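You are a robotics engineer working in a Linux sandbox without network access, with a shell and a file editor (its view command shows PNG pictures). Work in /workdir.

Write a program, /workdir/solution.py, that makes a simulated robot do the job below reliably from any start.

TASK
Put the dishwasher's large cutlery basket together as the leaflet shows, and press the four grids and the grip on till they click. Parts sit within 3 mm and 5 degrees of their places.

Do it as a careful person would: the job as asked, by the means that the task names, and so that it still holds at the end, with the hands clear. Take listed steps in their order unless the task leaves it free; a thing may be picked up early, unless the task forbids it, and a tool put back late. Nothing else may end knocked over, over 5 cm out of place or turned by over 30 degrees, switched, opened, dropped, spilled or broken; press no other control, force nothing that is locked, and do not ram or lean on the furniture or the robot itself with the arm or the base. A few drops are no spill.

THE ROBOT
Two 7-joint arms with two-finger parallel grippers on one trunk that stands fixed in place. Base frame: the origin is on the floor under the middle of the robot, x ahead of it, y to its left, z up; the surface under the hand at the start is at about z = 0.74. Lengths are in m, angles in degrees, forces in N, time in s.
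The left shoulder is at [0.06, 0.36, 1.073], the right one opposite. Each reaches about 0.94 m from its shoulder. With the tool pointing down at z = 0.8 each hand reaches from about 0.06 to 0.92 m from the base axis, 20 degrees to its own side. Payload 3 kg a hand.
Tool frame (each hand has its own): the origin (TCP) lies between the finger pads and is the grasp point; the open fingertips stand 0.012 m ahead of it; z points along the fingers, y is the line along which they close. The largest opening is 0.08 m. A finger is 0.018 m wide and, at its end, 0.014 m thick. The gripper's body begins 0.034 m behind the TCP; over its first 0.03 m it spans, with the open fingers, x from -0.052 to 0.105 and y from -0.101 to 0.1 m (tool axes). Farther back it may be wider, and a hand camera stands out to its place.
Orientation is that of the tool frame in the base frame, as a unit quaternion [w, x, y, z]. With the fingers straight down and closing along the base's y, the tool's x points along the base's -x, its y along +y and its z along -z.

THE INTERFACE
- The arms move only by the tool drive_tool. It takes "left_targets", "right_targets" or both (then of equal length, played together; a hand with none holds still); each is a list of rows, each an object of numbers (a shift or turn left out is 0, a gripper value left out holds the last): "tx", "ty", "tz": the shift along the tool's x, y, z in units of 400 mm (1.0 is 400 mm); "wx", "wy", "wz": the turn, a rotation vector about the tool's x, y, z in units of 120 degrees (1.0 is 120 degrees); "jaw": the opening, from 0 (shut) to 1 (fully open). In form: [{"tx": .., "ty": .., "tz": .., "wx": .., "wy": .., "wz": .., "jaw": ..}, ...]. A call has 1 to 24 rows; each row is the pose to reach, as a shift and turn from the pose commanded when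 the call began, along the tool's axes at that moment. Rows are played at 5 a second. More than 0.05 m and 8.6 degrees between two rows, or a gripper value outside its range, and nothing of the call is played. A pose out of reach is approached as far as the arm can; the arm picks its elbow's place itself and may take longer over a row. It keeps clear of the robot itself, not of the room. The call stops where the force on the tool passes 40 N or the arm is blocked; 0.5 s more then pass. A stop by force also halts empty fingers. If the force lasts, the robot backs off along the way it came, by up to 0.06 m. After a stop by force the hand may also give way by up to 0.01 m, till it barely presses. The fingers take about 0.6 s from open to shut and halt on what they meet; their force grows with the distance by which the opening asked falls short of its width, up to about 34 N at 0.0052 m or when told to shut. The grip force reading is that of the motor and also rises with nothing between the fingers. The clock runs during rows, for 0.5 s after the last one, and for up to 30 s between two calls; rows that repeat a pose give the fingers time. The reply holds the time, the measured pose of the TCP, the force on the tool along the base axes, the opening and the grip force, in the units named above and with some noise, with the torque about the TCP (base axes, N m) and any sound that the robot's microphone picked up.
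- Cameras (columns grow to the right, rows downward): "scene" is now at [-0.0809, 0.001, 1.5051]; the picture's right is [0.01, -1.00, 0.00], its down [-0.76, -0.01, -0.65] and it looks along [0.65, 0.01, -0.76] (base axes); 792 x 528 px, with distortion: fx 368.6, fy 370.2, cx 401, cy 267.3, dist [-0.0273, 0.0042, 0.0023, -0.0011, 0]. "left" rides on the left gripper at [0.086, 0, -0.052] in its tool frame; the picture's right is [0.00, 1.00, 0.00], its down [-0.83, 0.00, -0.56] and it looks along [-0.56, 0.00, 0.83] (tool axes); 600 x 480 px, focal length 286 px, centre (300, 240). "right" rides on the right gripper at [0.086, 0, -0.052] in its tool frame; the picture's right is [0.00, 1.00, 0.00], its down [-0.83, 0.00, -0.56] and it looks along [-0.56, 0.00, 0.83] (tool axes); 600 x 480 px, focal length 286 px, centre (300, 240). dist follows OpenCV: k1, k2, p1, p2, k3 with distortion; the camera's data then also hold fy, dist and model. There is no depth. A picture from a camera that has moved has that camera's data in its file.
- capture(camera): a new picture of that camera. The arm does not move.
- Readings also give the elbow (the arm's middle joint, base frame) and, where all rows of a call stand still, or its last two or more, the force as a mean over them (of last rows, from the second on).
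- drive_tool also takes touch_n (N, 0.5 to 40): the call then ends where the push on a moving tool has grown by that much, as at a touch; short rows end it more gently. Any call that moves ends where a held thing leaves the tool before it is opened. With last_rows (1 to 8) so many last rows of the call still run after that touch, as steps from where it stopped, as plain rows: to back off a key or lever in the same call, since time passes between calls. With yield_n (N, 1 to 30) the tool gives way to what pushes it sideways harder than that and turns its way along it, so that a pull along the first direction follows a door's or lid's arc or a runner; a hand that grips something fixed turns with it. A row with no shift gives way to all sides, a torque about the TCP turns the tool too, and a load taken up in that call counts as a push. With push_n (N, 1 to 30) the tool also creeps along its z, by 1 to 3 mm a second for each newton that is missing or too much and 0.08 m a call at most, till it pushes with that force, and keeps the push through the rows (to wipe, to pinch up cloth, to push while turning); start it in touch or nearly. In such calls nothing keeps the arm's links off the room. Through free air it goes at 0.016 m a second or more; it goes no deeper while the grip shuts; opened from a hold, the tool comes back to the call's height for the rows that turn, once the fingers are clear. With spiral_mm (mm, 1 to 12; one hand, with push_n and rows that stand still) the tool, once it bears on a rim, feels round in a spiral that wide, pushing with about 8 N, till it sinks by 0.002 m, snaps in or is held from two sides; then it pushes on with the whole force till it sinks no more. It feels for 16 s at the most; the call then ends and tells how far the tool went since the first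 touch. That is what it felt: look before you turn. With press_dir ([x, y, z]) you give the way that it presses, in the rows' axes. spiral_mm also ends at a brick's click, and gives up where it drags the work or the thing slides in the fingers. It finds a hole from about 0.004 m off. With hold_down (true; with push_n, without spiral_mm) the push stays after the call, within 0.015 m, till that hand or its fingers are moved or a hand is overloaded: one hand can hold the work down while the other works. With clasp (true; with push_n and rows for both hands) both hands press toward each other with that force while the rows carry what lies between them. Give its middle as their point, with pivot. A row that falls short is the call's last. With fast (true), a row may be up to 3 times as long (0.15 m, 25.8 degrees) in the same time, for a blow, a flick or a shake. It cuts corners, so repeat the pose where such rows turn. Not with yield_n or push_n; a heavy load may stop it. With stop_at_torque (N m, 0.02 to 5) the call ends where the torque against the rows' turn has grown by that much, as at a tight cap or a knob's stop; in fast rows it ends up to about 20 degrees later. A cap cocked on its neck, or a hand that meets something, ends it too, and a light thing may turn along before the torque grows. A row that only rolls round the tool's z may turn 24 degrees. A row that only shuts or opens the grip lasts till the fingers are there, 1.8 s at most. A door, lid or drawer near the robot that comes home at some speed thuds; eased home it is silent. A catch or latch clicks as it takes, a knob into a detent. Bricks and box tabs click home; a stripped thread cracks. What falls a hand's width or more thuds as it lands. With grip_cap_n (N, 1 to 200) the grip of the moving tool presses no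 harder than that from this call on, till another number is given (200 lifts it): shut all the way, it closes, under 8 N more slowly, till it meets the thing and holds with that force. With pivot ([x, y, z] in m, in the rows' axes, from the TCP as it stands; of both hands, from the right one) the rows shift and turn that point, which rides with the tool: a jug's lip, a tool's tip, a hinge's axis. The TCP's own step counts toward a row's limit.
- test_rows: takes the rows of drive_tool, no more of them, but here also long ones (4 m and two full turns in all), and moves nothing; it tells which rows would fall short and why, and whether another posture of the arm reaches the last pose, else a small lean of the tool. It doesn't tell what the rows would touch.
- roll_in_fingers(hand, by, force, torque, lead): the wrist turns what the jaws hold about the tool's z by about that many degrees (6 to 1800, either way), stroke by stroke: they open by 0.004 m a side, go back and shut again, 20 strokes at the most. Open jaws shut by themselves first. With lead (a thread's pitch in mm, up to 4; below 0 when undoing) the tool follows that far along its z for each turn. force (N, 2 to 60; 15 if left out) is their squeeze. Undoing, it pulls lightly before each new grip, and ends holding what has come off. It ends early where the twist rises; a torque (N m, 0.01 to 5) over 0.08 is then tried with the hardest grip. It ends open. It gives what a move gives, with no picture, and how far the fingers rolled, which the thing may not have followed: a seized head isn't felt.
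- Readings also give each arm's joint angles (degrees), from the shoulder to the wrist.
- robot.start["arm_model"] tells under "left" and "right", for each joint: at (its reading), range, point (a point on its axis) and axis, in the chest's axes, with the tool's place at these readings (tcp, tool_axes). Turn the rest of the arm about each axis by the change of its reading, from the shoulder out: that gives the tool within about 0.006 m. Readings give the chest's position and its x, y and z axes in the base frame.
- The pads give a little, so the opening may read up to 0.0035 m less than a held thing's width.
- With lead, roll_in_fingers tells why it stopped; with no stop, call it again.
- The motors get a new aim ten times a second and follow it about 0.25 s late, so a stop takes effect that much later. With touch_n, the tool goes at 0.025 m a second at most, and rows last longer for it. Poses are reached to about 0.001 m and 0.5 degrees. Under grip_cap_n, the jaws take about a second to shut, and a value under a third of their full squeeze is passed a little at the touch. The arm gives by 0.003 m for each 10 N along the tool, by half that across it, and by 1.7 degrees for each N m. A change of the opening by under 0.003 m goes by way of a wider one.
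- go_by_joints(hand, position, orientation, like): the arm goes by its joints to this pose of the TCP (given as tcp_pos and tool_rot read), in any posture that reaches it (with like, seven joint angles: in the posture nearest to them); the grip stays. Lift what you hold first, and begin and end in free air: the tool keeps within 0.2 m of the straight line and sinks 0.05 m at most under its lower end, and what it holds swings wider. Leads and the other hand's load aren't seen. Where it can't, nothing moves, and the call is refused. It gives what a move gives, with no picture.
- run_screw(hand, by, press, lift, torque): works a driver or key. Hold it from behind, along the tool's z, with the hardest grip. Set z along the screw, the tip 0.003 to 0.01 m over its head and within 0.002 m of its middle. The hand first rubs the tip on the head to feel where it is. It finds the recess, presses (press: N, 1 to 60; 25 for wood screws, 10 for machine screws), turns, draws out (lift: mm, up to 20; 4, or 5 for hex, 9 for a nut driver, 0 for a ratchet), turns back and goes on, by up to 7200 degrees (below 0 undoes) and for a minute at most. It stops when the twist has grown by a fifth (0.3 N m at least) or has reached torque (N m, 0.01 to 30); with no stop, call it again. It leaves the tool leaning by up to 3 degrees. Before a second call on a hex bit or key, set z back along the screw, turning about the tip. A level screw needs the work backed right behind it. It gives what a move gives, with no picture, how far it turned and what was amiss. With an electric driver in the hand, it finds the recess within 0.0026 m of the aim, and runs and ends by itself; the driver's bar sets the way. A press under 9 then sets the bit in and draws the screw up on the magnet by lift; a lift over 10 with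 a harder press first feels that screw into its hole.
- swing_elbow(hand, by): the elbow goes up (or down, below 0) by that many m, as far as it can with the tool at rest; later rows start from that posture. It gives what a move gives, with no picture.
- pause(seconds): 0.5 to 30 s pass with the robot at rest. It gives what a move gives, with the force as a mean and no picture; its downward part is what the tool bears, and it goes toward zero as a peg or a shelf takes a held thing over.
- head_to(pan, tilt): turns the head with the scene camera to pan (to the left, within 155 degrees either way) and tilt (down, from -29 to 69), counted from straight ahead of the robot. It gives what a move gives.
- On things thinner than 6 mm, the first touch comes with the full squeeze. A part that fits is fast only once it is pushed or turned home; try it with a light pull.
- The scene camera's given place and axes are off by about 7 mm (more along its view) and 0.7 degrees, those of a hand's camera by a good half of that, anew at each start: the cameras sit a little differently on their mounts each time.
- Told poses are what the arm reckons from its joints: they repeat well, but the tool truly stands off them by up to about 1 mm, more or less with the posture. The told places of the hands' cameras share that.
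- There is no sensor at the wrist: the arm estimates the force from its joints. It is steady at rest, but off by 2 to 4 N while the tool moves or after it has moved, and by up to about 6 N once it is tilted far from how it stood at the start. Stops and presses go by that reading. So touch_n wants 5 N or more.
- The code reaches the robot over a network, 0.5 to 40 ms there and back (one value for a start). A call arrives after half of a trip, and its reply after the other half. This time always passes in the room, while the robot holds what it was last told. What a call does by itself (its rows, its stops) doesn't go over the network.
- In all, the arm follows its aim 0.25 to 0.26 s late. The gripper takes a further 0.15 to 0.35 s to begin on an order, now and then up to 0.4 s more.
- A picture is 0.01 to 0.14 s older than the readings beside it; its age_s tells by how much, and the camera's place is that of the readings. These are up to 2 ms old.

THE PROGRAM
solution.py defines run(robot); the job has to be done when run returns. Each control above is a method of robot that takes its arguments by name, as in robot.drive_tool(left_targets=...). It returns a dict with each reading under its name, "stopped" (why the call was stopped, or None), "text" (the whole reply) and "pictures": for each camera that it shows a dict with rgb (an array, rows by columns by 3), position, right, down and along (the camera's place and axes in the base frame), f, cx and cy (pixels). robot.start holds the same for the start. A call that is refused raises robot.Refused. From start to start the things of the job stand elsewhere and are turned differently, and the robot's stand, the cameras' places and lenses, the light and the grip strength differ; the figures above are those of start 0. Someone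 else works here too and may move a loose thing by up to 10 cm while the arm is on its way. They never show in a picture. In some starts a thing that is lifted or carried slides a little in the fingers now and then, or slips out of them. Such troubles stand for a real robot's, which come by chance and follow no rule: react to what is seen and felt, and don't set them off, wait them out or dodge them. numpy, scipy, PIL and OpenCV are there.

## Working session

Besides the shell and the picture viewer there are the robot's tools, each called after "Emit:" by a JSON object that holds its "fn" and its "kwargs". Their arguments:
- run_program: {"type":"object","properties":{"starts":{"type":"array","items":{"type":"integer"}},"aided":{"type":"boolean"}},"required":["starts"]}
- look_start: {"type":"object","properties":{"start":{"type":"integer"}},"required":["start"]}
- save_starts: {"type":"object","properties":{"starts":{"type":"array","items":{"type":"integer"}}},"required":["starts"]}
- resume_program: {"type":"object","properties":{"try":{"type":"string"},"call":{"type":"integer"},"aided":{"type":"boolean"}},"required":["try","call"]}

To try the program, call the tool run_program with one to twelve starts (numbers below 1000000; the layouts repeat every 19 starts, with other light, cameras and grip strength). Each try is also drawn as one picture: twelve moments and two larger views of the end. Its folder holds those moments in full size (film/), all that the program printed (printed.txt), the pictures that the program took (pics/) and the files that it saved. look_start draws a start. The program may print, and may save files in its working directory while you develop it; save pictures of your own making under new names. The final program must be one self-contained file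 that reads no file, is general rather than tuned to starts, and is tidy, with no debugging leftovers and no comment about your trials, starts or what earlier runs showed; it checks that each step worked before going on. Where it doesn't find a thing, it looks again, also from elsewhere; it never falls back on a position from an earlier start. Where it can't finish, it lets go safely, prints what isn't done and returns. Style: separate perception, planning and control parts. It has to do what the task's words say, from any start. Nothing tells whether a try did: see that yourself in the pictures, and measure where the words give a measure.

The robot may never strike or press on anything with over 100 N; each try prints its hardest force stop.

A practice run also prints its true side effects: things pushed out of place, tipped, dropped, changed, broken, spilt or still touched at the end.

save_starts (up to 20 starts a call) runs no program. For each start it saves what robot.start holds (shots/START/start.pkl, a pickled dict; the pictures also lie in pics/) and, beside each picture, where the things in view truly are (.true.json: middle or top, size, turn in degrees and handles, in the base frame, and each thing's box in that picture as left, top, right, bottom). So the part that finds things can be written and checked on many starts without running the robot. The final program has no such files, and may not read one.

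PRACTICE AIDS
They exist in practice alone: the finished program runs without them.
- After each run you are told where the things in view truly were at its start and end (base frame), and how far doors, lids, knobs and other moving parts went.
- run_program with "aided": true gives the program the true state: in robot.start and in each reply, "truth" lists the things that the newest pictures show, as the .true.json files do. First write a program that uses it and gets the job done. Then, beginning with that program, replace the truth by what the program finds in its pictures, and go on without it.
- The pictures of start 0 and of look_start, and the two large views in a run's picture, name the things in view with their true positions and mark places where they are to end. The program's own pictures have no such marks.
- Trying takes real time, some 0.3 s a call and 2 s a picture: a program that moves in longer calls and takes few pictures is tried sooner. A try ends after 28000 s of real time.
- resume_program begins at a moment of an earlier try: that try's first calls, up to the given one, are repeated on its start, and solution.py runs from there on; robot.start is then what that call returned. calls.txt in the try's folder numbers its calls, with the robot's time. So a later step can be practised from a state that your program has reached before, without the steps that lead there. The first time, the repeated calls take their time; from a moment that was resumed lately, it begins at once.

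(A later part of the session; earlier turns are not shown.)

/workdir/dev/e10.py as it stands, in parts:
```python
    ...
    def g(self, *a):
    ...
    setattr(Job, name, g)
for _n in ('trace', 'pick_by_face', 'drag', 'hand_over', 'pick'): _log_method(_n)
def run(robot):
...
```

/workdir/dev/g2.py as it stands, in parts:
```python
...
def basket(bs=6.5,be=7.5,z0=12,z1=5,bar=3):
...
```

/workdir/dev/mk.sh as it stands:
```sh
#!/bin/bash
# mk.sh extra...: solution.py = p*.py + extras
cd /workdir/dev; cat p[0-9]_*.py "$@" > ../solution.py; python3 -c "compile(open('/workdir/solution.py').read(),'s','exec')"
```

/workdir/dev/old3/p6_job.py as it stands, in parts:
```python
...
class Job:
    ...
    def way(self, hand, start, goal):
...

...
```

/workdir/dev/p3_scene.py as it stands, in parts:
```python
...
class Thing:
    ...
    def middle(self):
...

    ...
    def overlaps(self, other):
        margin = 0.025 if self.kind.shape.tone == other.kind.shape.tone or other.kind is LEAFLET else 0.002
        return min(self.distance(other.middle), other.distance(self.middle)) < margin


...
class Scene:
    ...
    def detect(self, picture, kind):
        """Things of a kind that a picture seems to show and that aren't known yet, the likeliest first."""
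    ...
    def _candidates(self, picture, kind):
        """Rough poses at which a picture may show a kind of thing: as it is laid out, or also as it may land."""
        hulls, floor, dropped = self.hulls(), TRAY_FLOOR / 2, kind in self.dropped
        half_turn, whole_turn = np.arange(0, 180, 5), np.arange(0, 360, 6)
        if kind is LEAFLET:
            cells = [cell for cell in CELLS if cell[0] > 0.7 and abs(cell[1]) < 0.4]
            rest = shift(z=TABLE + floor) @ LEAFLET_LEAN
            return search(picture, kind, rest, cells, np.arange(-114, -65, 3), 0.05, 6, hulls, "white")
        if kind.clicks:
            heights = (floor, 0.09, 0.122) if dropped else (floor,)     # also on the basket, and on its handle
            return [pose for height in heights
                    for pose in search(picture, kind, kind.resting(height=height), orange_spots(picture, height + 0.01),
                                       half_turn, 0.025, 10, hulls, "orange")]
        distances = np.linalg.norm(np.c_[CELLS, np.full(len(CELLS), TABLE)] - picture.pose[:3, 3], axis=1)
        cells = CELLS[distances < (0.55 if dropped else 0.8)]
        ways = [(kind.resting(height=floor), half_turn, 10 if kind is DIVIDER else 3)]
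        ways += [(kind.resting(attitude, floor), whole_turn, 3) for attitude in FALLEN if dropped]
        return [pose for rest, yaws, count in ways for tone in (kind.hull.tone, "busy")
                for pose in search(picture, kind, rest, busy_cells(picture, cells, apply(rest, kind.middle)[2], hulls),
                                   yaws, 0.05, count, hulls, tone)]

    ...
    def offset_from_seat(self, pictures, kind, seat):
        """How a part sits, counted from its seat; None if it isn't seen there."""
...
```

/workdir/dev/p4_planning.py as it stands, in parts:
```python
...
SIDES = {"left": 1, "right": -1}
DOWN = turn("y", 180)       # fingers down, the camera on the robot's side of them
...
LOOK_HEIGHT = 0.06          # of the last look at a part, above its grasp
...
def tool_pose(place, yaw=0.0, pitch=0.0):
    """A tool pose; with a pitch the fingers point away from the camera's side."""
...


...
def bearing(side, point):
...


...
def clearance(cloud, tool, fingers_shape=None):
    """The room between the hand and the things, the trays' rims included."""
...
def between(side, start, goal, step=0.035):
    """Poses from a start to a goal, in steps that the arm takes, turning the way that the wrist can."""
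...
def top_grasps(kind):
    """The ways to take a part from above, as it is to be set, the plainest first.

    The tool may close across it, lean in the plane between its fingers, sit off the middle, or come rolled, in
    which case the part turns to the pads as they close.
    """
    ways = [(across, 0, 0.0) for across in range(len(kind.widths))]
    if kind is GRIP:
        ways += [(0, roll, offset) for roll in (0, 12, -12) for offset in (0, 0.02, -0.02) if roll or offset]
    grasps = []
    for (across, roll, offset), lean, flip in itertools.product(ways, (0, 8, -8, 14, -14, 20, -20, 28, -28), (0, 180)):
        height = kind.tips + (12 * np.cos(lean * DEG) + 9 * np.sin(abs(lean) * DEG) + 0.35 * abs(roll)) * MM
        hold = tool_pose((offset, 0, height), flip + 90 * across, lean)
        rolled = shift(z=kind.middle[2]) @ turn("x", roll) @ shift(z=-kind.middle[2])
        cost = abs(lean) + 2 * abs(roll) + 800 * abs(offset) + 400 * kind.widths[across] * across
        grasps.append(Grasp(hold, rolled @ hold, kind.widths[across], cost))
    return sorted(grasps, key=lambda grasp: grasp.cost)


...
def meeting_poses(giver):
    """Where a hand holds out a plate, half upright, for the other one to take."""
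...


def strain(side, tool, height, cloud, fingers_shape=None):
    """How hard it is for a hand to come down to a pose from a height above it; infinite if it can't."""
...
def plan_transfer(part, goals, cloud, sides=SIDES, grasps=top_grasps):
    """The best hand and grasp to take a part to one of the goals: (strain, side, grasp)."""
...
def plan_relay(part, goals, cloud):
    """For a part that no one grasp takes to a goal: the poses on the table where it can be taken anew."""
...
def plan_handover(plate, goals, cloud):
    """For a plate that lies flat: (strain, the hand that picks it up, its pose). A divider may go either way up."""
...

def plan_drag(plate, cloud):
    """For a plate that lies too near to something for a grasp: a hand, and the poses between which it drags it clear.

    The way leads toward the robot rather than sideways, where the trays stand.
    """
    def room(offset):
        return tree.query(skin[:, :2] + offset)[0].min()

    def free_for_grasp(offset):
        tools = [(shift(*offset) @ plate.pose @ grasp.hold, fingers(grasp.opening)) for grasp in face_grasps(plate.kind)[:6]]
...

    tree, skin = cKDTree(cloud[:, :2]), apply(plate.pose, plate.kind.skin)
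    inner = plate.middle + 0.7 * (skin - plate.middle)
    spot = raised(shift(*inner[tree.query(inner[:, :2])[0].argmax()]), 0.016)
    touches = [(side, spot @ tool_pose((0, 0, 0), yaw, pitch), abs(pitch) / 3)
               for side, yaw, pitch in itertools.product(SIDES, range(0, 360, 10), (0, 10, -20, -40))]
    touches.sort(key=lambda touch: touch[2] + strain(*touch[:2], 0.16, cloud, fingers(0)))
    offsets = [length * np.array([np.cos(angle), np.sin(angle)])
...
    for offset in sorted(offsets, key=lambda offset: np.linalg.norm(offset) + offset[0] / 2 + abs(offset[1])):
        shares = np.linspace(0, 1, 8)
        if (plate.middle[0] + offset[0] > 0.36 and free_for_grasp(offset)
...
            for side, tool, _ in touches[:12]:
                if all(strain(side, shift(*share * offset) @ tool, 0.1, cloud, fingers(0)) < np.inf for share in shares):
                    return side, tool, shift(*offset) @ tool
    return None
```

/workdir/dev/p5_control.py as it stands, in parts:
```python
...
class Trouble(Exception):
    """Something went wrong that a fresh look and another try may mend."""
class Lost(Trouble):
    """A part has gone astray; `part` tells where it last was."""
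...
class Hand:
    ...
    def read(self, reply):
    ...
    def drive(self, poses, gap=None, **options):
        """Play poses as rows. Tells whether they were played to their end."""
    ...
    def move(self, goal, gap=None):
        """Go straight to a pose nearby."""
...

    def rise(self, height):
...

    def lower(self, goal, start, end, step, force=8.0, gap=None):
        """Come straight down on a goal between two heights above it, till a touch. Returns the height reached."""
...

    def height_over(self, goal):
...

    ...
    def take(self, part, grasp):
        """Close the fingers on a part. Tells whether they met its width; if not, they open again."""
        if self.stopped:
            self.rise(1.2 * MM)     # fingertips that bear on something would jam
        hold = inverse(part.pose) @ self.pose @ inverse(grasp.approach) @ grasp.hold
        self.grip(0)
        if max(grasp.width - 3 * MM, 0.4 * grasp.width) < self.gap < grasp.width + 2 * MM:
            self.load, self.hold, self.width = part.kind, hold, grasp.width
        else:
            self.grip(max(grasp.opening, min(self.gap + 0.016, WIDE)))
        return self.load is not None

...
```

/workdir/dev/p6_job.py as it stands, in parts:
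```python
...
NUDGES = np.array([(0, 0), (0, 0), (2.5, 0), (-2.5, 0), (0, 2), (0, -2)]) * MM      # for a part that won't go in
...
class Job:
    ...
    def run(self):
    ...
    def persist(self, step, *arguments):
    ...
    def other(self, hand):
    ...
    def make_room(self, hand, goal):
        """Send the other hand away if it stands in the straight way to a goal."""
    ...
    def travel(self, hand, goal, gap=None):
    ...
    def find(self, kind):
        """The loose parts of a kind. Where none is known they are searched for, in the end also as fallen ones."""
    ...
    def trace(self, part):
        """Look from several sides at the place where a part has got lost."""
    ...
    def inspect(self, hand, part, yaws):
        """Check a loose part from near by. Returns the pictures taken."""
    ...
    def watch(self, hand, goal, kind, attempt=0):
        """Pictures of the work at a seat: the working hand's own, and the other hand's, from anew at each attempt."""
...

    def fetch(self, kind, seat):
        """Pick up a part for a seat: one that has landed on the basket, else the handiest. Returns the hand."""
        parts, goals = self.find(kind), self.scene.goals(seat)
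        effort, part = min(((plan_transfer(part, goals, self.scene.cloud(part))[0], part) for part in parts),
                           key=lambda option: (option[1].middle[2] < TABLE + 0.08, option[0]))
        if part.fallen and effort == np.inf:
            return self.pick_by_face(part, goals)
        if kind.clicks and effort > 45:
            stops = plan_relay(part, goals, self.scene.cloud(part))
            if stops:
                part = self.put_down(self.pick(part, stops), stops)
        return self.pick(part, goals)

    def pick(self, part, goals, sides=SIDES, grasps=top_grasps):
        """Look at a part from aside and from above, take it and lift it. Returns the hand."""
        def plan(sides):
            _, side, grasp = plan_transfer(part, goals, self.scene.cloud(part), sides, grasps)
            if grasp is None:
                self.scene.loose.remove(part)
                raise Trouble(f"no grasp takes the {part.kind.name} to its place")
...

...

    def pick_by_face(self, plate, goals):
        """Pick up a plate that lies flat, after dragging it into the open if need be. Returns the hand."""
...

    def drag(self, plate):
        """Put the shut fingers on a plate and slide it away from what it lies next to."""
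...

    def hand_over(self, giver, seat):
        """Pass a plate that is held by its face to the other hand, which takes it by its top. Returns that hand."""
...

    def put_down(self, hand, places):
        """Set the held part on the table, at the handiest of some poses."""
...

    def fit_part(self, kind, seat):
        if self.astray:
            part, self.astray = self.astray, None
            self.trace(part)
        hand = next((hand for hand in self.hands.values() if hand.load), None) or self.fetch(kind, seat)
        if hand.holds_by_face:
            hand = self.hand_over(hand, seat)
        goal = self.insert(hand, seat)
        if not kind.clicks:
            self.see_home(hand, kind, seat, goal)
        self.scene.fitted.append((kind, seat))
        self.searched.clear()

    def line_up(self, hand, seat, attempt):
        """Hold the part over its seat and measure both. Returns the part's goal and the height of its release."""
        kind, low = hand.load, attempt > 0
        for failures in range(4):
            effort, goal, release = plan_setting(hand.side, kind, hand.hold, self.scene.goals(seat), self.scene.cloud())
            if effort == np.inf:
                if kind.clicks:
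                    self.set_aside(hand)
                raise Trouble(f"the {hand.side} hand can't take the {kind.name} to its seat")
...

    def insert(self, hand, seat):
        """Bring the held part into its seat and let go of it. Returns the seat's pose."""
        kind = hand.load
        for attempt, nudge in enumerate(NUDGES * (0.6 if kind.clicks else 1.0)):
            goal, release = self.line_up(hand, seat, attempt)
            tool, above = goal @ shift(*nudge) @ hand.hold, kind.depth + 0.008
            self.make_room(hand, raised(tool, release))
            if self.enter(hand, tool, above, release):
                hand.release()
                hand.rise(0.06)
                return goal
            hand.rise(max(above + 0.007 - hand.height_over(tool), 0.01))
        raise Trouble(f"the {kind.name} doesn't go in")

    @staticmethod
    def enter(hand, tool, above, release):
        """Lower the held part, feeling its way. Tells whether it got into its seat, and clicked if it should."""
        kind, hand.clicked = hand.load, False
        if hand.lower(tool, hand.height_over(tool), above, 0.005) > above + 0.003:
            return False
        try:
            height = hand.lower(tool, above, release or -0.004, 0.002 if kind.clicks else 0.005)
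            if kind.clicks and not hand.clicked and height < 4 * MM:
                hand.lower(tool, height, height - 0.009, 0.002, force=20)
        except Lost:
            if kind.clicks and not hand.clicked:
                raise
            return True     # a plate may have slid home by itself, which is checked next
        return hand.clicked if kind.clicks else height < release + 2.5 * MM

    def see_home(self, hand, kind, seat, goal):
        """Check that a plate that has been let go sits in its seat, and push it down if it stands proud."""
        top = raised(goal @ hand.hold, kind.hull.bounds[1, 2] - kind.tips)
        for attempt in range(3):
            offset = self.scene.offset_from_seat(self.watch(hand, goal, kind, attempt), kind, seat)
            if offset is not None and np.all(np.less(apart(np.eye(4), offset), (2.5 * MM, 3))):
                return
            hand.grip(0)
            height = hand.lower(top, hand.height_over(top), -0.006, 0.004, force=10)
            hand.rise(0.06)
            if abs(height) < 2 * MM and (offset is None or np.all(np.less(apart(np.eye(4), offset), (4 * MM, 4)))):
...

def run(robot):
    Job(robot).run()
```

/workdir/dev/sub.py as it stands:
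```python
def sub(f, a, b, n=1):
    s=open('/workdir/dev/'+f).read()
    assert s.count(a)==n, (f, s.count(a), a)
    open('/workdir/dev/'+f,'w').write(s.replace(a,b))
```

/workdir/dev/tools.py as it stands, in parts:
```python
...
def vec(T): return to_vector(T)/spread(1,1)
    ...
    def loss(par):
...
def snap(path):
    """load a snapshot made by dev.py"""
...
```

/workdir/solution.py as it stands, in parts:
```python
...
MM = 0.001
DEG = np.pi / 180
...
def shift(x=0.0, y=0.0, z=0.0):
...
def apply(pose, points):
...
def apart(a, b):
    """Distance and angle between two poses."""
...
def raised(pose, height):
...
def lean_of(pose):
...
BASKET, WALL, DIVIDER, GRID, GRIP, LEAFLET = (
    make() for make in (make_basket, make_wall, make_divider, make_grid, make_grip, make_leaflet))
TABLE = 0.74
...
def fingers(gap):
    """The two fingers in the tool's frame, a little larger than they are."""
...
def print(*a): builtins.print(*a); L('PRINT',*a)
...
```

```bash
cd /workdir/dev; python3 - <<'EOF'
from sub import sub
f='p3_scene.py'
sub(f,'''            heights = (floor, 0.09, 0.122) if dropped else (floor,)     # also on the basket, and on its handle
''','''            heights = [floor] + dropped * ([0.09, 0.122] if kind is GRIP else [0.09])   # on the basket, on its handle
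''')
sub(f,'''        margin = 0.025 if self.kind.shape.tone == other.kind.shape.tone or other.kind is LEAFLET else 0.002
''','''        """Is it so near to another thing that it must be a mere likeness of that?"""
        alike = self.kind.shape.tone == other.kind.shape.tone or other.kind is LEAFLET
        margin = 0.008 if self.kind is other.kind is GRID else 0.025 if alike else 0.002
''')
f='p4_planning.py'
s=open(f).read(); s=s[:s.index('def plan_drag(')]+'''def plan_drag(part, cloud):
    """For a part that lies too near to something for a grasp: a hand, and the poses between which it drags it clear.

    The way leads toward the robot rather than sideways, where the trays stand.
    """
    def room(offset):
        return tree.query(skin[:, :2] + offset)[0].min()

    def free_for_grasp(offset):
        tools = [(shift(*offset) @ part.pose @ grasp.approach, fingers(grasp.opening)) for grasp in grasps]
        return any(clearance(cloud, tool, shape) > 0.01 for tool, shape in tools if lean_of(tool @ DOWN) < 55)

    grasps = (face_grasps if part.fallen else top_grasps)(part.kind)[:6]
    tree, skin = cKDTree(cloud[:, :2]), apply(part.pose, part.kind.skin)
    inner = part.middle + 0.7 * (skin - part.middle)
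    spot = raised(shift(*inner[tree.query(inner[:, :2])[0].argmax()]), 0.016)
    touches = [(side, spot @ tool_pose((0, 0, 0), yaw, pitch), abs(pitch) / 3)
               for side, yaw, pitch in itertools.product(SIDES, range(0, 360, 10), (0, 10, -20, -40))]
    touches.sort(key=lambda touch: touch[2] + strain(*touch[:2], 0.16, cloud, fingers(0)))
    offsets = [length * np.array([np.cos(angle), np.sin(angle)])
               for length in np.arange(0.015, 0.17, 0.015) for angle in np.arange(0, 360, 15) * DEG]
    shares = np.linspace(0, 1, 8)
    for offset in sorted(offsets, key=lambda offset: np.linalg.norm(offset) + offset[0] / 2 + abs(offset[1])):
        if (part.middle[0] + offset[0] > 0.36 and free_for_grasp(offset)
                and all(room(share * offset) > min(room(0) - 2 * MM, 5 * MM) for share in shares)):
            for side, tool, _ in touches[:12]:
                if all(strain(side, shift(*share * offset) @ tool, 0.1, cloud, fingers(0)) < np.inf for share in shares):
                    return side, tool, shift(*offset) @ tool
    return None
'''
open(f,'w').write(s)
sub(f,'''(0, 8, -8, 14, -14, 20, -20, 28, -28)''','''(0, 8, -8, 14, -14, 20, -20, 28, -28, -40)''')
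sub('p5_control.py','''            self.load, self.hold, self.width = part.kind, hold, grasp.width
''','''            self.load, self.hold, self.width, self.clicked = part.kind, hold, grasp.width, False
''')
f='p6_job.py'
s=open(f).read()
a,b=s.index('    def fetch('),s.index('    def pick(')
s=s[:a]+'''    def fetch(self, kind, seat):
        """Pick up a part for a seat: one that has landed on the basket, else the handiest. Returns the hand."""
        parts, goals = self.find(kind), self.scene.goals(seat)
        effort, part = min(((plan_transfer(part, goals, self.scene.cloud(part))[0], part) for part in parts),
                           key=lambda option: (option[1].middle[2] < TABLE + 0.08, option[0]))
        cloud = self.scene.cloud(part)
        stops = plan_relay(part, goals, cloud) if kind.clicks and effort > 45 else None
        if stops:
            return self.pick(self.put_down(self.pick(part, stops), stops), goals)
        if effort < np.inf or not (kind.clicks or part.fallen):
            return self.pick(part, goals)
        effort, giver, pose = plan_handover(part, goals, cloud) if part.fallen else (np.inf, None, None)
        if effort < np.inf:
            part.pose = pose
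            return self.pick(part, meeting_poses(giver), [giver], face_grasps)
        self.drag(part)
        raise Trouble(f"the {kind.name} had to be dragged into the open")

'''+s[b:]
a,b=s.index('    def pick_by_face('),s.index('    def hand_over(')
s=s[:a]+'''    def drag(self, part):
        """Put the shut fingers on a part and slide it away from what it lies next to."""
        plan = plan_drag(part, self.scene.cloud(part))
        if plan is None:
            self.scene.loose.remove(part)
            raise Trouble(f"the {part.kind.name} can't be got at")
        hand, start, end = self.hands[plan[0]], *plan[1:]
        self.travel(hand, raised(start, LOOK_HEIGHT), 0)
        self.make_room(hand, end)
        pressed = hand.lower(start, 0.03, -0.016, 0.003, force=6) - 1.5 * MM
        hand.drive(between(hand.side, raised(start, pressed), raised(end, pressed), 0.01))
        part.pose = shift(*(hand.pose - start)[:2, 3]) @ part.pose
        hand.rise(LOOK_HEIGHT)
        self.inspect(hand, part, [bearing(hand.side, part.middle)])

'''+s[b:]
a,b=s.index('    def fit_part('),s.index('    def line_up(')
s=s[:a]+'''    def fit_part(self, kind, seat):
        if self.astray:
            part, self.astray = self.astray, None
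            self.trace(part)
        hand = next((hand for hand in self.hands.values() if hand.load), None) or self.fetch(kind, seat)
        if hand.holds_by_face:
            hand = self.hand_over(hand, seat)
        try:
            goal = self.insert(hand, seat)
        except Lost as loss:        # unless it had clicked by then, or is a plate that may have dropped into its seat
            goal = min(self.scene.goals(seat), key=lambda pose: apart(pose, loss.part.pose)[1])
            if not (hand.clicked if kind.clicks else np.linalg.norm((goal - loss.part.pose)[:2, 3]) < 0.02):
                raise
        hand.release()
        self.persist(hand.move, raised(hand.pose, 0.06))
        if not kind.clicks and not self.persist(self.see_home, hand, kind, seat, goal):
            raise Lost(f"the {kind.name} isn't in its seat", Thing(kind, goal))
        self.scene.fitted.append((kind, seat))
        self.searched.clear()

'''+s[b:]
a,b=s.index('    def insert('),s.index('def run(robot)')
s=s[:a]+'''    def insert(self, hand, seat):
        """Bring the held part into its seat. Returns the seat's pose."""
        kind = hand.load
        for attempt, nudge in enumerate(NUDGES * (0.6 if kind.clicks else 1.0)):
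            goal, release = self.line_up(hand, seat, attempt)
            tool, above = goal @ shift(*nudge) @ hand.hold, kind.depth + 0.008
            self.make_room(hand, raised(tool, release))
            if self.enter(hand, tool, above, release):
                return goal
            hand.rise(max(above + 0.007 - hand.height_over(tool), 0.01))
        raise Trouble(f"the {kind.name} doesn't go in")

    @staticmethod
    def enter(hand, tool, above, release):
        """Lower the held part, feeling its way. Tells whether it got to its seat, and clicked if it should."""
        kind = hand.load
        if hand.lower(tool, hand.height_over(tool), above, 0.005) > above + 0.003:
            return False
        height = hand.lower(tool, above, release or -0.004, 0.002 if kind.clicks else 0.005)
        if kind.clicks and not hand.clicked and height < 4 * MM:
            hand.lower(tool, height, height - 0.009, 0.002, force=20)
        return hand.clicked if kind.clicks else height < release + 2.5 * MM

    def see_home(self, hand, kind, seat, goal):
        """Does a plate that has been let go sit in its seat? One that stands proud is pushed down."""
        top = raised(goal @ hand.hold, kind.hull.bounds[1, 2] - kind.tips)
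        for attempt in range(3):
            offset = self.scene.offset_from_seat(self.watch(hand, goal, kind, attempt), kind, seat)
            if offset is not None and np.all(np.less(apart(np.eye(4), offset), (2.5 * MM, 3))):
                return True
            self.travel(hand, raised(top, LOOK_HEIGHT), 0)
            height = hand.lower(top, LOOK_HEIGHT, -0.006, 0.004, force=10)
            hand.move(raised(top, LOOK_HEIGHT))
            if abs(height) < 2 * MM and (offset is None or np.all(np.less(apart(np.eye(4), offset), (4 * MM, 4)))):
                return True
        if offset is not None:
            self.scene.loose.append(Thing(kind, self.scene.basket.pose @ seat @ offset))
        return False


'''+s[b:]
open(f,'w').write(s)
sub('e10.py',"'pick_by_face', ","")
EOF
./mk.sh; python3 -m pyflakes ../solution.py 2>/dev/null | head; python3 - <<'EOF'
from tools import *
for f in sorted(glob.glob('/workdir/runs/022_start4/j*_pick.pkl'))[-6:]:
    J,part,goals,*_=snap(f); S=J.scene
    if part.kind is not GRID: continue
    c=S.cloud(part); e,side,g=plan_transfer(part,goals,c); d=plan_drag(part,c)
    print(f[-13:],vec(part.pose),e,side,g and vec(g.hold), plan_relay(part,goals,c) is not None, d and (d[0],vec(d[1])[:3],lean_of(d[1]@DOWN),(d[2]-d[1])[:2,3]))
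_,S,p,k=snap(glob.glob('/workdir/runs/022_start9/s237_detect*')[0]); print([vec(t.pose) for t in S.detect(p,k)])
_,S,p,k=snap(glob.glob('/workdir/runs/022_start9/s240_detect*')[0]); print([vec(t.pose) for t in S.detect(p,k)])
EOF
```

```text
j362_pick.pkl [ 660.57  111.15  861.16   -4.49   -4.32 -177.68] 6.103799810215009 left [   0.    0.   26. -180.    0.    0.] True ('left', array([634.44, 132.06, 888.9 ]), np.float64(0.0), array([-0.02,  0.  ]))
j374_pick.pkl [ 616.04 -133.4   864.23    2.61    1.8     6.45] 9.231415734677784 left [  0.   0.  26.   0. 180.   0.] True ('right', array([ 593.09, -158.02,  891.4 ]), np.float64(0.0), array([-0.02,  0.  ]))
j377_pick.pkl [663.97 -76.33 868.49   0.07   0.25   5.06] 14.961830111857953 left [  0.   0.  26.   0. 180.   0.] True ('right', array([665.6 , -94.47, 888.21]), np.float64(0.0), array([-0.02,  0.  ]))
j388_pick.pkl [ 689.43 -167.58  739.45   -4.21    3.54   88.18] inf None None False ('right', array([ 709.91, -193.21,  767.18]), np.float64(10.000000000000012), array([-0.02, -0.03]))
j391_pick.pkl [ 642.4  -127.74  862.38    3.93    1.09    5.25] 10.216428183928096 right [  0.   0.  26.   0. 180.   0.] True ('right', array([ 618.81, -152.11,  888.73]), np.float64(0.0), array([-0.02,  0.  ]))
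j397_pick.pkl [ 687.88 -168.56  742.81   -3.77    4.62   88.62] inf None None False ('right', array([ 708.74, -193.97,  770.36]), np.float64(10.000000000000012), array([-0.02, -0.03]))
[array([ 797.66, -268.98,  743.62,   10.63,    4.96,   51.23])]
[array([ 796.79, -267.6 ,  744.9 ,   10.1 ,    4.95,   51.27])]
```

```bash
cd /workdir/dev; ./mk.sh dev.py
```

```text
(no output)
```

Emit:
{"fn": "run_program", "kwargs": {"starts": [57,58,59,61,65,66,67,69,71,72,73,75], "aided": true}}

```text
start 57: the program ran to its end; ended at 557 s after 296 calls; force stops 0; side effects: none; picture: runs/023_start57/film.png
truly, at the start (base frame, m): large cutlery basket middle [0.533, 0.048, 0.786], turned -33.0 degrees; handle wall middle [0.534, 0.379, 0.808], turned -87.0 degrees; small divider middle [0.626, 0.439, 0.788], turned -87.0 degrees; small divider middle [0.632, 0.329, 0.788], turned -87.0 degrees; small divider middle [0.721, 0.444, 0.788], turned -87.0 degrees; small divider middle [0.726, 0.334, 0.788], turned -87.0 degrees; spoon grid middle [0.77, -0.174, 0.756], turned -93.0 degrees; spoon grid middle [0.688, -0.294, 0.756], turned 169.0 degrees; spoon grid middle [0.619, -0.386, 0.756], turned -7.0 degrees; spoon grid middle [0.489, -0.346, 0.756], turned 5.0 degrees; handle grip middle [0.798, -0.322, 0.752], turned 29.0 degrees; parts tray middle [0.676, -0.327, 0.746], turned -89.0 degrees; parts tray middle [0.639, 0.384, 0.754], turned -87.0 degrees
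truly, at the end (base frame, m): large cutlery basket middle [0.533, 0.046, 0.786], turned -33.0 degrees; handle wall middle [0.533, 0.046, 0.808], turned -33.0 degrees; small divider middle [0.485, 0.04, 0.788], turned -123.0 degrees; small divider middle [0.582, 0.052, 0.788], turned -123.0 degrees; small divider middle [0.52, 0.093, 0.788], turned -123.0 degrees; small divider middle [0.547, 0.0, 0.788], turned -123.0 degrees; spoon grid middle [0.454, 0.06, 0.838], turned -33.0 degrees; spoon grid middle [0.489, 0.113, 0.838], turned 147.0 degrees; spoon grid middle [0.578, -0.02, 0.838], turned 146.0 degrees; spoon grid middle [0.612, 0.032, 0.838], turned 147.0 degrees; handle grip middle [0.533, 0.046, 0.87], turned -33.0 degrees; dish soap bar middle [0.605, -0.7, 0.748], turned -87.0 degrees; parts tray middle [0.64, 0.385, 0.754], turned -87.0 degrees
The basket is put together.
calls 296 pics 66 sim 557 real 1361 cpu 200 blocked 0

start 58: the program ran to its end; ended at 564 s after 319 calls; force stops 0; side effects: none; picture: runs/023_start58/film.png
truly, at the start (base frame, m): large cutlery basket middle [0.536, 0.075, 0.786], turned 9.0 degrees; handle wall middle [0.527, 0.416, 0.808], turned -97.0 degrees; small divider middle [0.628, 0.459, 0.788], turned -97.0 degrees; small divider middle [0.615, 0.35, 0.788], turned -97.0 degrees; small divider middle [0.722, 0.448, 0.788], turned -97.0 degrees; small divider middle [0.709, 0.339, 0.788], turned -97.0 degrees; spoon grid middle [0.752, -0.173, 0.755], turned 60.0 degrees; spoon grid middle [0.612, -0.077, 0.752], turned 98.0 degrees; spoon grid middle [0.775, -0.385, 0.757], turned 119.0 degrees; spoon grid middle [0.454, -0.242, 0.755], turned 135.0 degrees; handle grip middle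 [0.889, -0.24, 0.748], turned -111.0 degrees; parts tray middle [0.631, 0.404, 0.754], turned -97.0 degrees; parts tray middle [0.653, -0.337, 0.746], turned -93.0 degrees
truly, at the end (base frame, m): large cutlery basket middle [0.536, 0.075, 0.786], turned 9.0 degrees; handle wall middle [0.537, 0.075, 0.808], turned -171.0 degrees; small divider middle [0.505, 0.037, 0.788], turned 99.0 degrees; small divider middle [0.578, 0.05, 0.788], turned -81.0 degrees; small divider middle [0.568, 0.112, 0.788], turned 100.0 degrees; small divider middle [0.495, 0.1, 0.788], turned -81.0 degrees; spoon grid middle [0.604, 0.118, 0.838], turned -171.0 degrees; spoon grid middle [0.459, 0.094, 0.838], turned 9.0 degrees; spoon grid middle [0.614, 0.055, 0.838], turned 9.0 degrees; spoon grid middle [0.469, 0.032, 0.838], turned -171.0 degrees; handle grip middle [0.537, 0.075, 0.87], turned 9.0 degrees; parts tray middle [0.632, 0.404, 0.754], turned -97.0 degrees; dish soap bar middle [0.605, -0.7, 0.748], turned -87.0 degrees
The basket is put together.
calls 319 pics 67 sim 564 real 1354 cpu 176 blocked 0

start 59: the program ran to its end; ended at 652 s after 341 calls; force stops 0; side effects: none; picture: runs/023_start59/film.png
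truly, at the start (base frame, m): large cutlery basket middle [0.62, -0.025, 0.786], turned -161.0 degrees; handle wall middle [0.522, 0.283, 0.808], turned -85.0 degrees; small divider middle [0.612, 0.346, 0.788], turned -85.0 degrees; small divider middle [0.622, 0.236, 0.788], turned -85.0 degrees; small divider middle [0.707, 0.354, 0.788], turned -85.0 degrees; small divider middle [0.716, 0.244, 0.788], turned -85.0 degrees; spoon grid middle [0.533, -0.407, 0.758], turned 85.0 degrees; spoon grid middle [0.845, -0.446, 0.758], turned -56.0 degrees; spoon grid middle [0.476, -0.267, 0.752], turned -132.0 degrees; spoon grid middle [0.606, -0.522, 0.756], turned 42.0 degrees; handle grip middle [0.759, -0.55, 0.752], turned -142.0 degrees; parts tray middle [0.674, -0.461, 0.746], turned -93.0 degrees; parts tray middle [0.627, 0.292, 0.754], turned -85.0 degrees
truly, at the end (base frame, m): large cutlery basket middle [0.62, -0.021, 0.786], turned -160.0 degrees; handle wall middle [0.62, -0.021, 0.808], turned 20.0 degrees; small divider middle [0.666, -0.038, 0.788], turned -70.0 degrees; small divider middle [0.596, -0.063, 0.788], turned -70.0 degrees; small divider middle [0.644, 0.021, 0.788], turned -70.0 degrees; small divider middle [0.575, -0.004, 0.788], turned -70.0 degrees; spoon grid middle [0.7, -0.026, 0.838], turned 20.0 degrees; spoon grid middle [0.679, 0.034, 0.838], turned 20.0 degrees; spoon grid middle [0.562, -0.076, 0.838], turned -160.0 degrees; spoon grid middle [0.54, -0.017, 0.838], turned 20.0 degrees; handle grip middle [0.62, -0.021, 0.87], turned -160.0 degrees
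Trying again: a grid isn't where it was.
The basket is put together.
calls 341 pics 76 sim 652 real 1553 cpu 242 blocked 0

start 61: the program ran to its end; ended at 810 s after 339 calls; force stops 0; side effects: none; picture: runs/023_start61/film.png
truly, at the start (base frame, m): large cutlery basket middle [0.679, -0.015, 0.786], turned -85.0 degrees; handle wall middle [0.528, 0.304, 0.808], turned -88.0 degrees; small divider middle [0.621, 0.363, 0.788], turned -88.0 degrees; small divider middle [0.626, 0.253, 0.788], turned -88.0 degrees; small divider middle [0.716, 0.367, 0.788], turned -88.0 degrees; small divider middle [0.72, 0.257, 0.788], turned -88.0 degrees; spoon grid middle [0.674, -0.244, 0.757], turned 67.0 degrees; spoon grid middle [0.476, 0.057, 0.752], turned -36.0 degrees; spoon grid middle [0.492, -0.315, 0.756], turned 96.0 degrees; spoon grid middle [0.653, -0.465, 0.758], turned 141.0 degrees; handle grip middle [0.522, -0.097, 0.748], turned -7.0 degrees; parts tray middle [0.633, 0.309, 0.754], turned -88.0 degrees; parts tray middle [0.675, -0.333, 0.746], turned -92.0 degrees
truly, at the end (base frame, m): large cutlery basket middle [0.68, -0.014, 0.786], turned -85.0 degrees; handle wall middle [0.68, -0.014, 0.808], turned -85.0 degrees; small divider middle [0.645, 0.02, 0.788], turned 5.0 degrees; small divider middle [0.714, -0.048, 0.788], turned 5.0 degrees; small divider middle [0.708, 0.025, 0.788], turned 5.0 degrees; small divider middle [0.652, -0.054, 0.788], turned 4.0 degrees; spoon grid middle [0.655, -0.09, 0.838], turned 94.0 degrees; spoon grid middle [0.642, 0.057, 0.838], turned -85.0 degrees; spoon grid middle [0.705, 0.062, 0.838], turned 95.0 degrees; spoon grid middle [0.718, -0.085, 0.838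], turned -85.0 degrees; handle grip middle [0.68, -0.014, 0.87], turned -84.0 degrees; dish soap bar middle [0.605, -0.7, 0.748], turned -87.0 degrees
truly, parts that move: teal mailer left inner wall turns from 90 (shut) to 0 (open) degrees: 0 at the start, 0 to 0 on the way, 0 at the end
Trying again: a divider isn't where it was.
The basket is put together.
calls 339 pics 77 sim 810 real 1891 cpu 425 blocked 0

start 65: the program ran to its end; ended at 613 s after 318 calls; force stops 0; side effects: none; picture: runs/023_start65/film.png
truly, at the start (base frame, m): large cutlery basket middle [0.702, -0.066, 0.786], turned -80.0 degrees; handle wall middle [0.634, 0.312, 0.808], turned -93.0 degrees; small divider middle [0.732, 0.362, 0.788], turned -93.0 degrees; small divider middle [0.726, 0.252, 0.788], turned -93.0 degrees; small divider middle [0.827, 0.356, 0.788], turned -93.0 degrees; small divider middle [0.821, 0.247, 0.788], turned -93.0 degrees; spoon grid middle [0.868, -0.467, 0.758], turned 5.0 degrees; spoon grid middle [0.552, -0.122, 0.752], turned -117.0 degrees; spoon grid middle [0.658, -0.521, 0.756], turned 99.0 degrees; spoon grid middle [0.544, -0.514, 0.756], turned -1.0 degrees; handle grip middle [0.502, -0.237, 0.748], turned -111.0 degrees; parts tray middle [0.726, -0.434, 0.746], turned -89.0 degrees; parts tray middle [0.739, 0.306, 0.754], turned -93.0 degrees
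truly, at the end (base frame, m): large cutlery basket middle [0.703, -0.067, 0.786], turned -80.0 degrees; handle wall middle [0.703, -0.067, 0.808], turned -81.0 degrees; small divider middle [0.74, -0.098, 0.788], turned 10.0 degrees; small divider middle [0.678, -0.109, 0.788], turned 9.0 degrees; small divider middle [0.728, -0.025, 0.788], turned 9.0 degrees; small divider middle [0.666, -0.035, 0.788], turned 10.0 degrees; spoon grid middle [0.66, 0.001, 0.838], turned -80.0 degrees; spoon grid middle [0.722, 0.011, 0.838], turned -81.0 degrees; spoon grid middle [0.684, -0.145, 0.838], turned -80.0 degrees; spoon grid middle [0.746, -0.134, 0.838], turned 99.0 degrees; handle grip middle [0.703, -0.067, 0.87], turned -80.0 degrees
truly, parts that move: door lever turns from 0 (shut) to 40 (open) degrees: -0 at the start, -0 to -0 on the way, -0 at the end; teal mailer left inner wall turns from 90 (shut) to 0 (open) degrees: 0 at the start, 0 to 0 on the way, 0 at the end
The basket is put together.
calls 318 pics 68 sim 613 real 1498 cpu 231 blocked 0

start 66: the program ran to its end; ended at 575 s after 314 calls; force stops 0; side effects: none; picture: runs/023_start66/film.png
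truly, at the start (base frame, m): large cutlery basket middle [0.644, 0.096, 0.786], turned -6.0 degrees; handle wall middle [0.607, 0.436, 0.808], turned -79.0 degrees; small divider middle [0.69, 0.508, 0.788], turned -79.0 degrees; small divider middle [0.711, 0.4, 0.788], turned -79.0 degrees; small divider middle [0.783, 0.526, 0.788], turned -79.0 degrees; small divider middle [0.804, 0.418, 0.788], turned -79.0 degrees; spoon grid middle [0.765, -0.232, 0.757], turned 77.0 degrees; spoon grid middle [0.701, -0.356, 0.756], turned 95.0 degrees; spoon grid middle [0.826, -0.405, 0.756], turned 0.0 degrees; spoon grid middle [0.607, -0.098, 0.752], turned 84.0 degrees; handle grip middle [0.441, -0.324, 0.748], turned 68.0 degrees; parts tray middle [0.744, -0.32, 0.746], turned -91.0 degrees; parts tray middle [0.71, 0.456, 0.754], turned -79.0 degrees
truly, at the end (base frame, m): large cutlery basket middle [0.644, 0.097, 0.786], turned -6.0 degrees; handle wall middle [0.645, 0.098, 0.808], turned -6.0 degrees; small divider middle [0.611, 0.133, 0.788], turned -96.0 degrees; small divider middle [0.678, 0.062, 0.788], turned -97.0 degrees; small divider middle [0.604, 0.07, 0.788], turned -96.0 degrees; small divider middle [0.684, 0.125, 0.788], turned -96.0 degrees; spoon grid middle [0.574, 0.136, 0.838], turned -6.0 degrees; spoon grid middle [0.568, 0.074, 0.838], turned -6.0 degrees; spoon grid middle [0.714, 0.058, 0.838], turned 174.0 degrees; spoon grid middle [0.721, 0.121, 0.838], turned -6.0 degrees; handle grip middle [0.645, 0.098, 0.87], turned 174.0 degrees
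The basket is put together.
calls 314 pics 68 sim 575 real 1369 cpu 205 blocked 1

start 67: the program ran to its end; ended at 715 s after 330 calls; force stops 0; side effects: none; picture: runs/023_start67/film.png
truly, at the start (base frame, m): large cutlery basket middle [0.755, 0.006, 0.786], turned 97.0 degrees; handle wall middle [0.611, 0.357, 0.808], turned -94.0 degrees; small divider middle [0.71, 0.405, 0.788], turned -94.0 degrees; small divider middle [0.701, 0.295, 0.788], turned -94.0 degrees; small divider middle [0.804, 0.397, 0.788], turned -94.0 degrees; small divider middle [0.796, 0.288, 0.788], turned -94.0 degrees; spoon grid middle [0.833, -0.338, 0.756], turned 36.0 degrees; spoon grid middle [0.548, 0.033, 0.752], turned -43.0 degrees; spoon grid middle [0.541, -0.271, 0.755], turned 38.0 degrees; spoon grid middle [0.541, -0.427, 0.755], turned 53.0 degrees; handle grip middle [0.645, -0.371, 0.752], turned -24.0 degrees
truly, at the end (base frame, m): large cutlery basket middle [0.755, 0.005, 0.786], turned 97.0 degrees; handle wall middle [0.755, 0.005, 0.808], turned -83.0 degrees; small divider middle [0.791, -0.028, 0.788], turned 8.0 degrees; small divider middle [0.728, -0.036, 0.788], turned 7.0 degrees; small divider middle [0.782, 0.045, 0.788], turned 8.0 degrees; small divider middle [0.718, 0.037, 0.788], turned 7.0 degrees; spoon grid middle [0.714, 0.074, 0.838], turned 97.0 degrees; spoon grid middle [0.776, 0.082, 0.838], turned -83.0 degrees; spoon grid middle [0.796, -0.064, 0.838], turned 97.0 degrees; spoon grid middle [0.733, -0.072, 0.838], turned 97.0 degrees; handle grip middle [0.755, 0.005, 0.87], turned 97.0 degrees
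The basket is put together.
calls 330 pics 74 sim 715 real 1678 cpu 347 blocked 1

start 69: the program ran to its end; ended at 737 s after 361 calls; force stops 0; side effects: none; picture: runs/023_start69/film.png
truly, at the start (base frame, m): large cutlery basket middle [0.75, 0.207, 0.786], turned -68.0 degrees; handle wall middle [0.625, 0.528, 0.808], turned -96.0 degrees; small divider middle [0.724, 0.573, 0.788], turned -96.0 degrees; small divider middle [0.714, 0.464, 0.788], turned -96.0 degrees; small divider middle [0.819, 0.564, 0.788], turned -96.0 degrees; small divider middle [0.808, 0.454, 0.788], turned -96.0 degrees; spoon grid middle [0.81, -0.175, 0.756], turned 104.0 degrees; spoon grid middle [0.894, -0.284, 0.757], turned -166.0 degrees; spoon grid middle [0.538, -0.073, 0.752], turned -109.0 degrees; spoon grid middle [0.677, -0.329, 0.758], turned 97.0 degrees; handle grip middle [0.803, -0.037, 0.748], turned -92.0 degrees
truly, at the end (base frame, m): large cutlery basket middle [0.749, 0.205, 0.786], turned -68.0 degrees; handle wall middle [0.749, 0.205, 0.808], turned 112.0 degrees; small divider middle [0.792, 0.182, 0.788], turned -158.0 degrees; small divider middle [0.734, 0.159, 0.788], turned -158.0 degrees; small divider middle [0.706, 0.227, 0.788], turned -158.0 degrees; small divider middle [0.764, 0.251, 0.788], turned -158.0 degrees; spoon grid middle [0.751, 0.285, 0.838], turned -67.0 degrees; spoon grid middle [0.692, 0.262, 0.838], turned -68.0 degrees; spoon grid middle [0.806, 0.148, 0.838], turned -68.0 degrees; spoon grid middle [0.747, 0.125, 0.838], turned -68.0 degrees; handle grip middle [0.749, 0.205, 0.87], turned 112.0 degrees
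truly, parts that move: teal mailer left inner wall turns from 90 (shut) to 0 (open) degrees: 0 at the start, 0 to 0 on the way, 0 at the end
The basket is put together.
calls 361 pics 73 sim 736 real 1610 cpu 268 blocked 0

start 71: the program ran to its end; ended at 614 s after 329 calls; force stops 0; side effects: none; picture: runs/023_start71/film.png
truly, at the start (base frame, m): large cutlery basket middle [0.645, 0.187, 0.786], turned -93.0 degrees; handle wall middle [0.592, 0.484, 0.808], turned -88.0 degrees; small divider middle [0.684, 0.543, 0.788], turned -88.0 degrees; small divider middle [0.689, 0.433, 0.788], turned -88.0 degrees; small divider middle [0.779, 0.547, 0.788], turned -88.0 degrees; small divider middle [0.784, 0.437, 0.788], turned -88.0 degrees; spoon grid middle [0.755, -0.203, 0.757], turned -97.0 degrees; spoon grid middle [0.54, 0.0, 0.752], turned 86.0 degrees; spoon grid middle [0.65, -0.298, 0.756], turned -11.0 degrees; spoon grid middle [0.694, -0.008, 0.752], turned 96.0 degrees; handle grip middle [0.428, -0.041, 0.748], turned 2.0 degrees; parts tray middle [0.632, -0.255, 0.746], turned -83.0 degrees; cutlery basket leaflet middle [0.92, 0.125, 0.873], turned -90.0 degrees
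truly, at the end (base frame, m): large cutlery basket middle [0.646, 0.188, 0.786], turned -93.0 degrees; handle wall middle [0.646, 0.188, 0.808], turned 87.0 degrees; small divider middle [0.679, 0.223, 0.788], turned 177.0 degrees; small divider middle [0.675, 0.149, 0.788], turned -3.0 degrees; small divider middle [0.616, 0.226, 0.788], turned 177.0 degrees; small divider middle [0.612, 0.152, 0.788], turned -3.0 degrees; spoon grid middle [0.618, 0.263, 0.838], turned 87.0 degrees; spoon grid middle [0.61, 0.116, 0.838], turned 87.0 degrees; spoon grid middle [0.673, 0.113, 0.838], turned 87.0 degrees; spoon grid middle [0.681, 0.26, 0.838], turned -93.0 degrees; handle grip middle [0.646, 0.188, 0.87], turned -93.0 degrees; dish soap bar middle [0.605, -0.6, 0.748], turned -87.0 degrees; teal mailer left inner wall middle [0.481, -0.761, 0.741], turned to 0.0 degrees (shut 90.0, open 0.0)
truly, parts that move: teal mailer left inner wall turns from 90 (shut) to 0 (open) degrees: 0 at the start, 0 to 0 on the way, 0 at the end; teal mailer left wall top turns from 90 (shut) to 0 (open) degrees: 0 at the start, 0 to 0 on the way, 0 at the end; door lever turns from 0 (shut) to 40 (open) degrees: -0 at the start, -0 to -0 on the way, -0 at the end
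The basket is put together.
calls 329 pics 69 sim 614 real 1430 cpu 221 blocked 0

start 72: the program ran to its end; ended at 610 s after 336 calls; force stops 0; side effects: none; picture: runs/023_start72/film.png
truly, at the start (base frame, m): large cutlery basket middle [0.654, 0.111, 0.786], turned -98.0 degrees; handle wall middle [0.599, 0.456, 0.808], turned -81.0 degrees; small divider middle [0.684, 0.525, 0.788], turned -81.0 degrees; small divider middle [0.702, 0.417, 0.788], turned -81.0 degrees; small divider middle [0.778, 0.54, 0.788], turned -81.0 degrees; small divider middle [0.796, 0.432, 0.788], turned -81.0 degrees; spoon grid middle [0.59, -0.261, 0.756], turned 15.0 degrees; spoon grid middle [0.475, 0.097, 0.752], turned 43.0 degrees; spoon grid middle [0.642, -0.134, 0.756], turned -78.0 degrees; spoon grid middle [0.599, -0.349, 0.756], turned -87.0 degrees; handle grip middle [0.802, -0.352, 0.752], turned -156.0 degrees; parts tray middle [0.691, -0.287, 0.746], turned -87.0 degrees; parts tray middle [0.703, 0.473, 0.754], turned -81.0 degrees
truly, at the end (base frame, m): large cutlery basket middle [0.654, 0.11, 0.786], turned -97.0 degrees; handle wall middle [0.653, 0.11, 0.808], turned -97.0 degrees; small divider middle [0.69, 0.143, 0.788], turned -7.0 degrees; small divider middle [0.618, 0.078, 0.788], turned -8.0 degrees; small divider middle [0.627, 0.151, 0.788], turned -7.0 degrees; small divider middle [0.681, 0.069, 0.788], turned -7.0 degrees; spoon grid middle [0.675, 0.033, 0.838], turned 83.0 degrees; spoon grid middle [0.632, 0.187, 0.838], turned -97.0 degrees; spoon grid middle [0.613, 0.041, 0.838], turned -98.0 degrees; spoon grid middle [0.694, 0.179, 0.838], turned 83.0 degrees; handle grip middle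 [0.653, 0.11, 0.87], turned -97.0 degrees; dish soap bar middle [0.605, -0.65, 0.748], turned -87.0 degrees
truly, parts that move: door lever turns from 0 (shut) to 40 (open) degrees: -0 at the start, -0 to -0 on the way, -0 at the end; teal mailer left inner wall turns from 90 (shut) to 0 (open) degrees: 0 at the start, 0 to 0 on the way, 0 at the end
Trying again: a grid isn't where it was.
The basket is put together.
calls 336 pics 72 sim 610 real 1414 cpu 195 blocked 0

start 73: the program ran to its end; ended at 527 s after 296 calls; force stops 0; side effects: none; picture: runs/023_start73/film.png
truly, at the start (base frame, m): large cutlery basket middle [0.504, 0.061, 0.786], turned -149.0 degrees; handle wall middle [0.603, 0.337, 0.808], turned -87.0 degrees; small divider middle [0.695, 0.397, 0.788], turned -87.0 degrees; small divider middle [0.701, 0.287, 0.788], turned -87.0 degrees; small divider middle [0.79, 0.402, 0.788], turned -87.0 degrees; small divider middle [0.796, 0.292, 0.788], turned -87.0 degrees; spoon grid middle [0.618, -0.506, 0.758], turned 142.0 degrees; spoon grid middle [0.651, -0.191, 0.752], turned 177.0 degrees; spoon grid middle [0.799, -0.426, 0.757], turned 165.0 degrees; spoon grid middle [0.417, -0.19, 0.752], turned -162.0 degrees; handle grip middle [0.596, -0.345, 0.752], turned 132.0 degrees; parts tray middle [0.708, 0.342, 0.754], turned -87.0 degrees; parts tray middle [0.675, -0.375, 0.746], turned -90.0 degrees; cutlery basket leaflet middle [0.92, -0.025, 0.873], turned -90.0 degrees
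truly, at the end (base frame, m): large cutlery basket middle [0.504, 0.061, 0.786], turned -149.0 degrees; handle wall middle [0.504, 0.06, 0.808], turned 31.0 degrees; small divider middle [0.52, 0.107, 0.788], turned -59.0 degrees; small divider middle [0.488, 0.015, 0.788], turned -59.0 degrees; small divider middle [0.552, 0.053, 0.788], turned -59.0 degrees; small divider middle [0.456, 0.069, 0.788], turned -59.0 degrees; spoon grid middle [0.551, 0.126, 0.838], turned -149.0 degrees; spoon grid middle [0.583, 0.071, 0.838], turned -150.0 degrees; spoon grid middle [0.424, 0.05, 0.838], turned -149.0 degrees; spoon grid middle [0.457, -0.004, 0.838], turned -149.0 degrees; handle grip middle [0.504, 0.06, 0.87], turned -149.0 degrees
truly, parts that move: door lever turns from 0 (shut) to 40 (open) degrees: -0 at the start, -0 to -0 on the way, -0 at the end; teal mailer left inner wall turns from 90 (shut) to 0 (open) degrees: 0 at the start, 0 to 0 on the way, 0 at the end
The basket is put together.
calls 296 pics 65 sim 527 real 1308 cpu 185 blocked 0

start 75: the program ran to its end; ended at 560 s after 326 calls; force stops 0; side effects: none; picture: runs/023_start75/film.png
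truly, at the start (base frame, m): large cutlery basket middle [0.545, 0.024, 0.786], turned 113.0 degrees; handle wall middle [0.546, 0.375, 0.808], turned -101.0 degrees; small divider middle [0.65, 0.411, 0.788], turned -101.0 degrees; small divider middle [0.629, 0.303, 0.788], turned -101.0 degrees; small divider middle [0.743, 0.392, 0.788], turned -101.0 degrees; small divider middle [0.722, 0.284, 0.788], turned -101.0 degrees; spoon grid middle [0.714, -0.141, 0.752], turned 78.0 degrees; spoon grid middle [0.545, -0.389, 0.758], turned 173.0 degrees; spoon grid middle [0.701, -0.506, 0.756], turned -87.0 degrees; spoon grid middle [0.797, -0.379, 0.756], turned -70.0 degrees; handle grip middle [0.816, -0.477, 0.752], turned -56.0 degrees; parts tray middle [0.684, -0.425, 0.746], turned -92.0 degrees; parts tray middle [0.65, 0.355, 0.754], turned -101.0 degrees
truly, at the end (base frame, m): large cutlery basket middle [0.544, 0.024, 0.786], turned 114.0 degrees; handle wall middle [0.544, 0.023, 0.808], turned 114.0 degrees; small divider middle [0.53, -0.023, 0.788], turned -156.0 degrees; small divider middle [0.588, 0.002, 0.788], turned 23.0 degrees; small divider middle [0.5, 0.045, 0.788], turned -156.0 degrees; small divider middle [0.558, 0.07, 0.788], turned 23.0 degrees; spoon grid middle [0.486, 0.079, 0.838], turned 114.0 degrees; spoon grid middle [0.602, -0.031, 0.838], turned -67.0 degrees; spoon grid middle [0.543, 0.104, 0.838], turned 113.0 degrees; spoon grid middle [0.545, -0.056, 0.838], turned 114.0 degrees; handle grip middle [0.544, 0.023, 0.87], turned -67.0 degrees
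Trying again: the fingers didn't get hold of the grid.
Trying again: a grid isn't where it was.
Trying again: the fingers didn't get hold of the grip.
The basket is put together.
calls 326 pics 71 sim 560 real 1314 cpu 169 blocked 0
```

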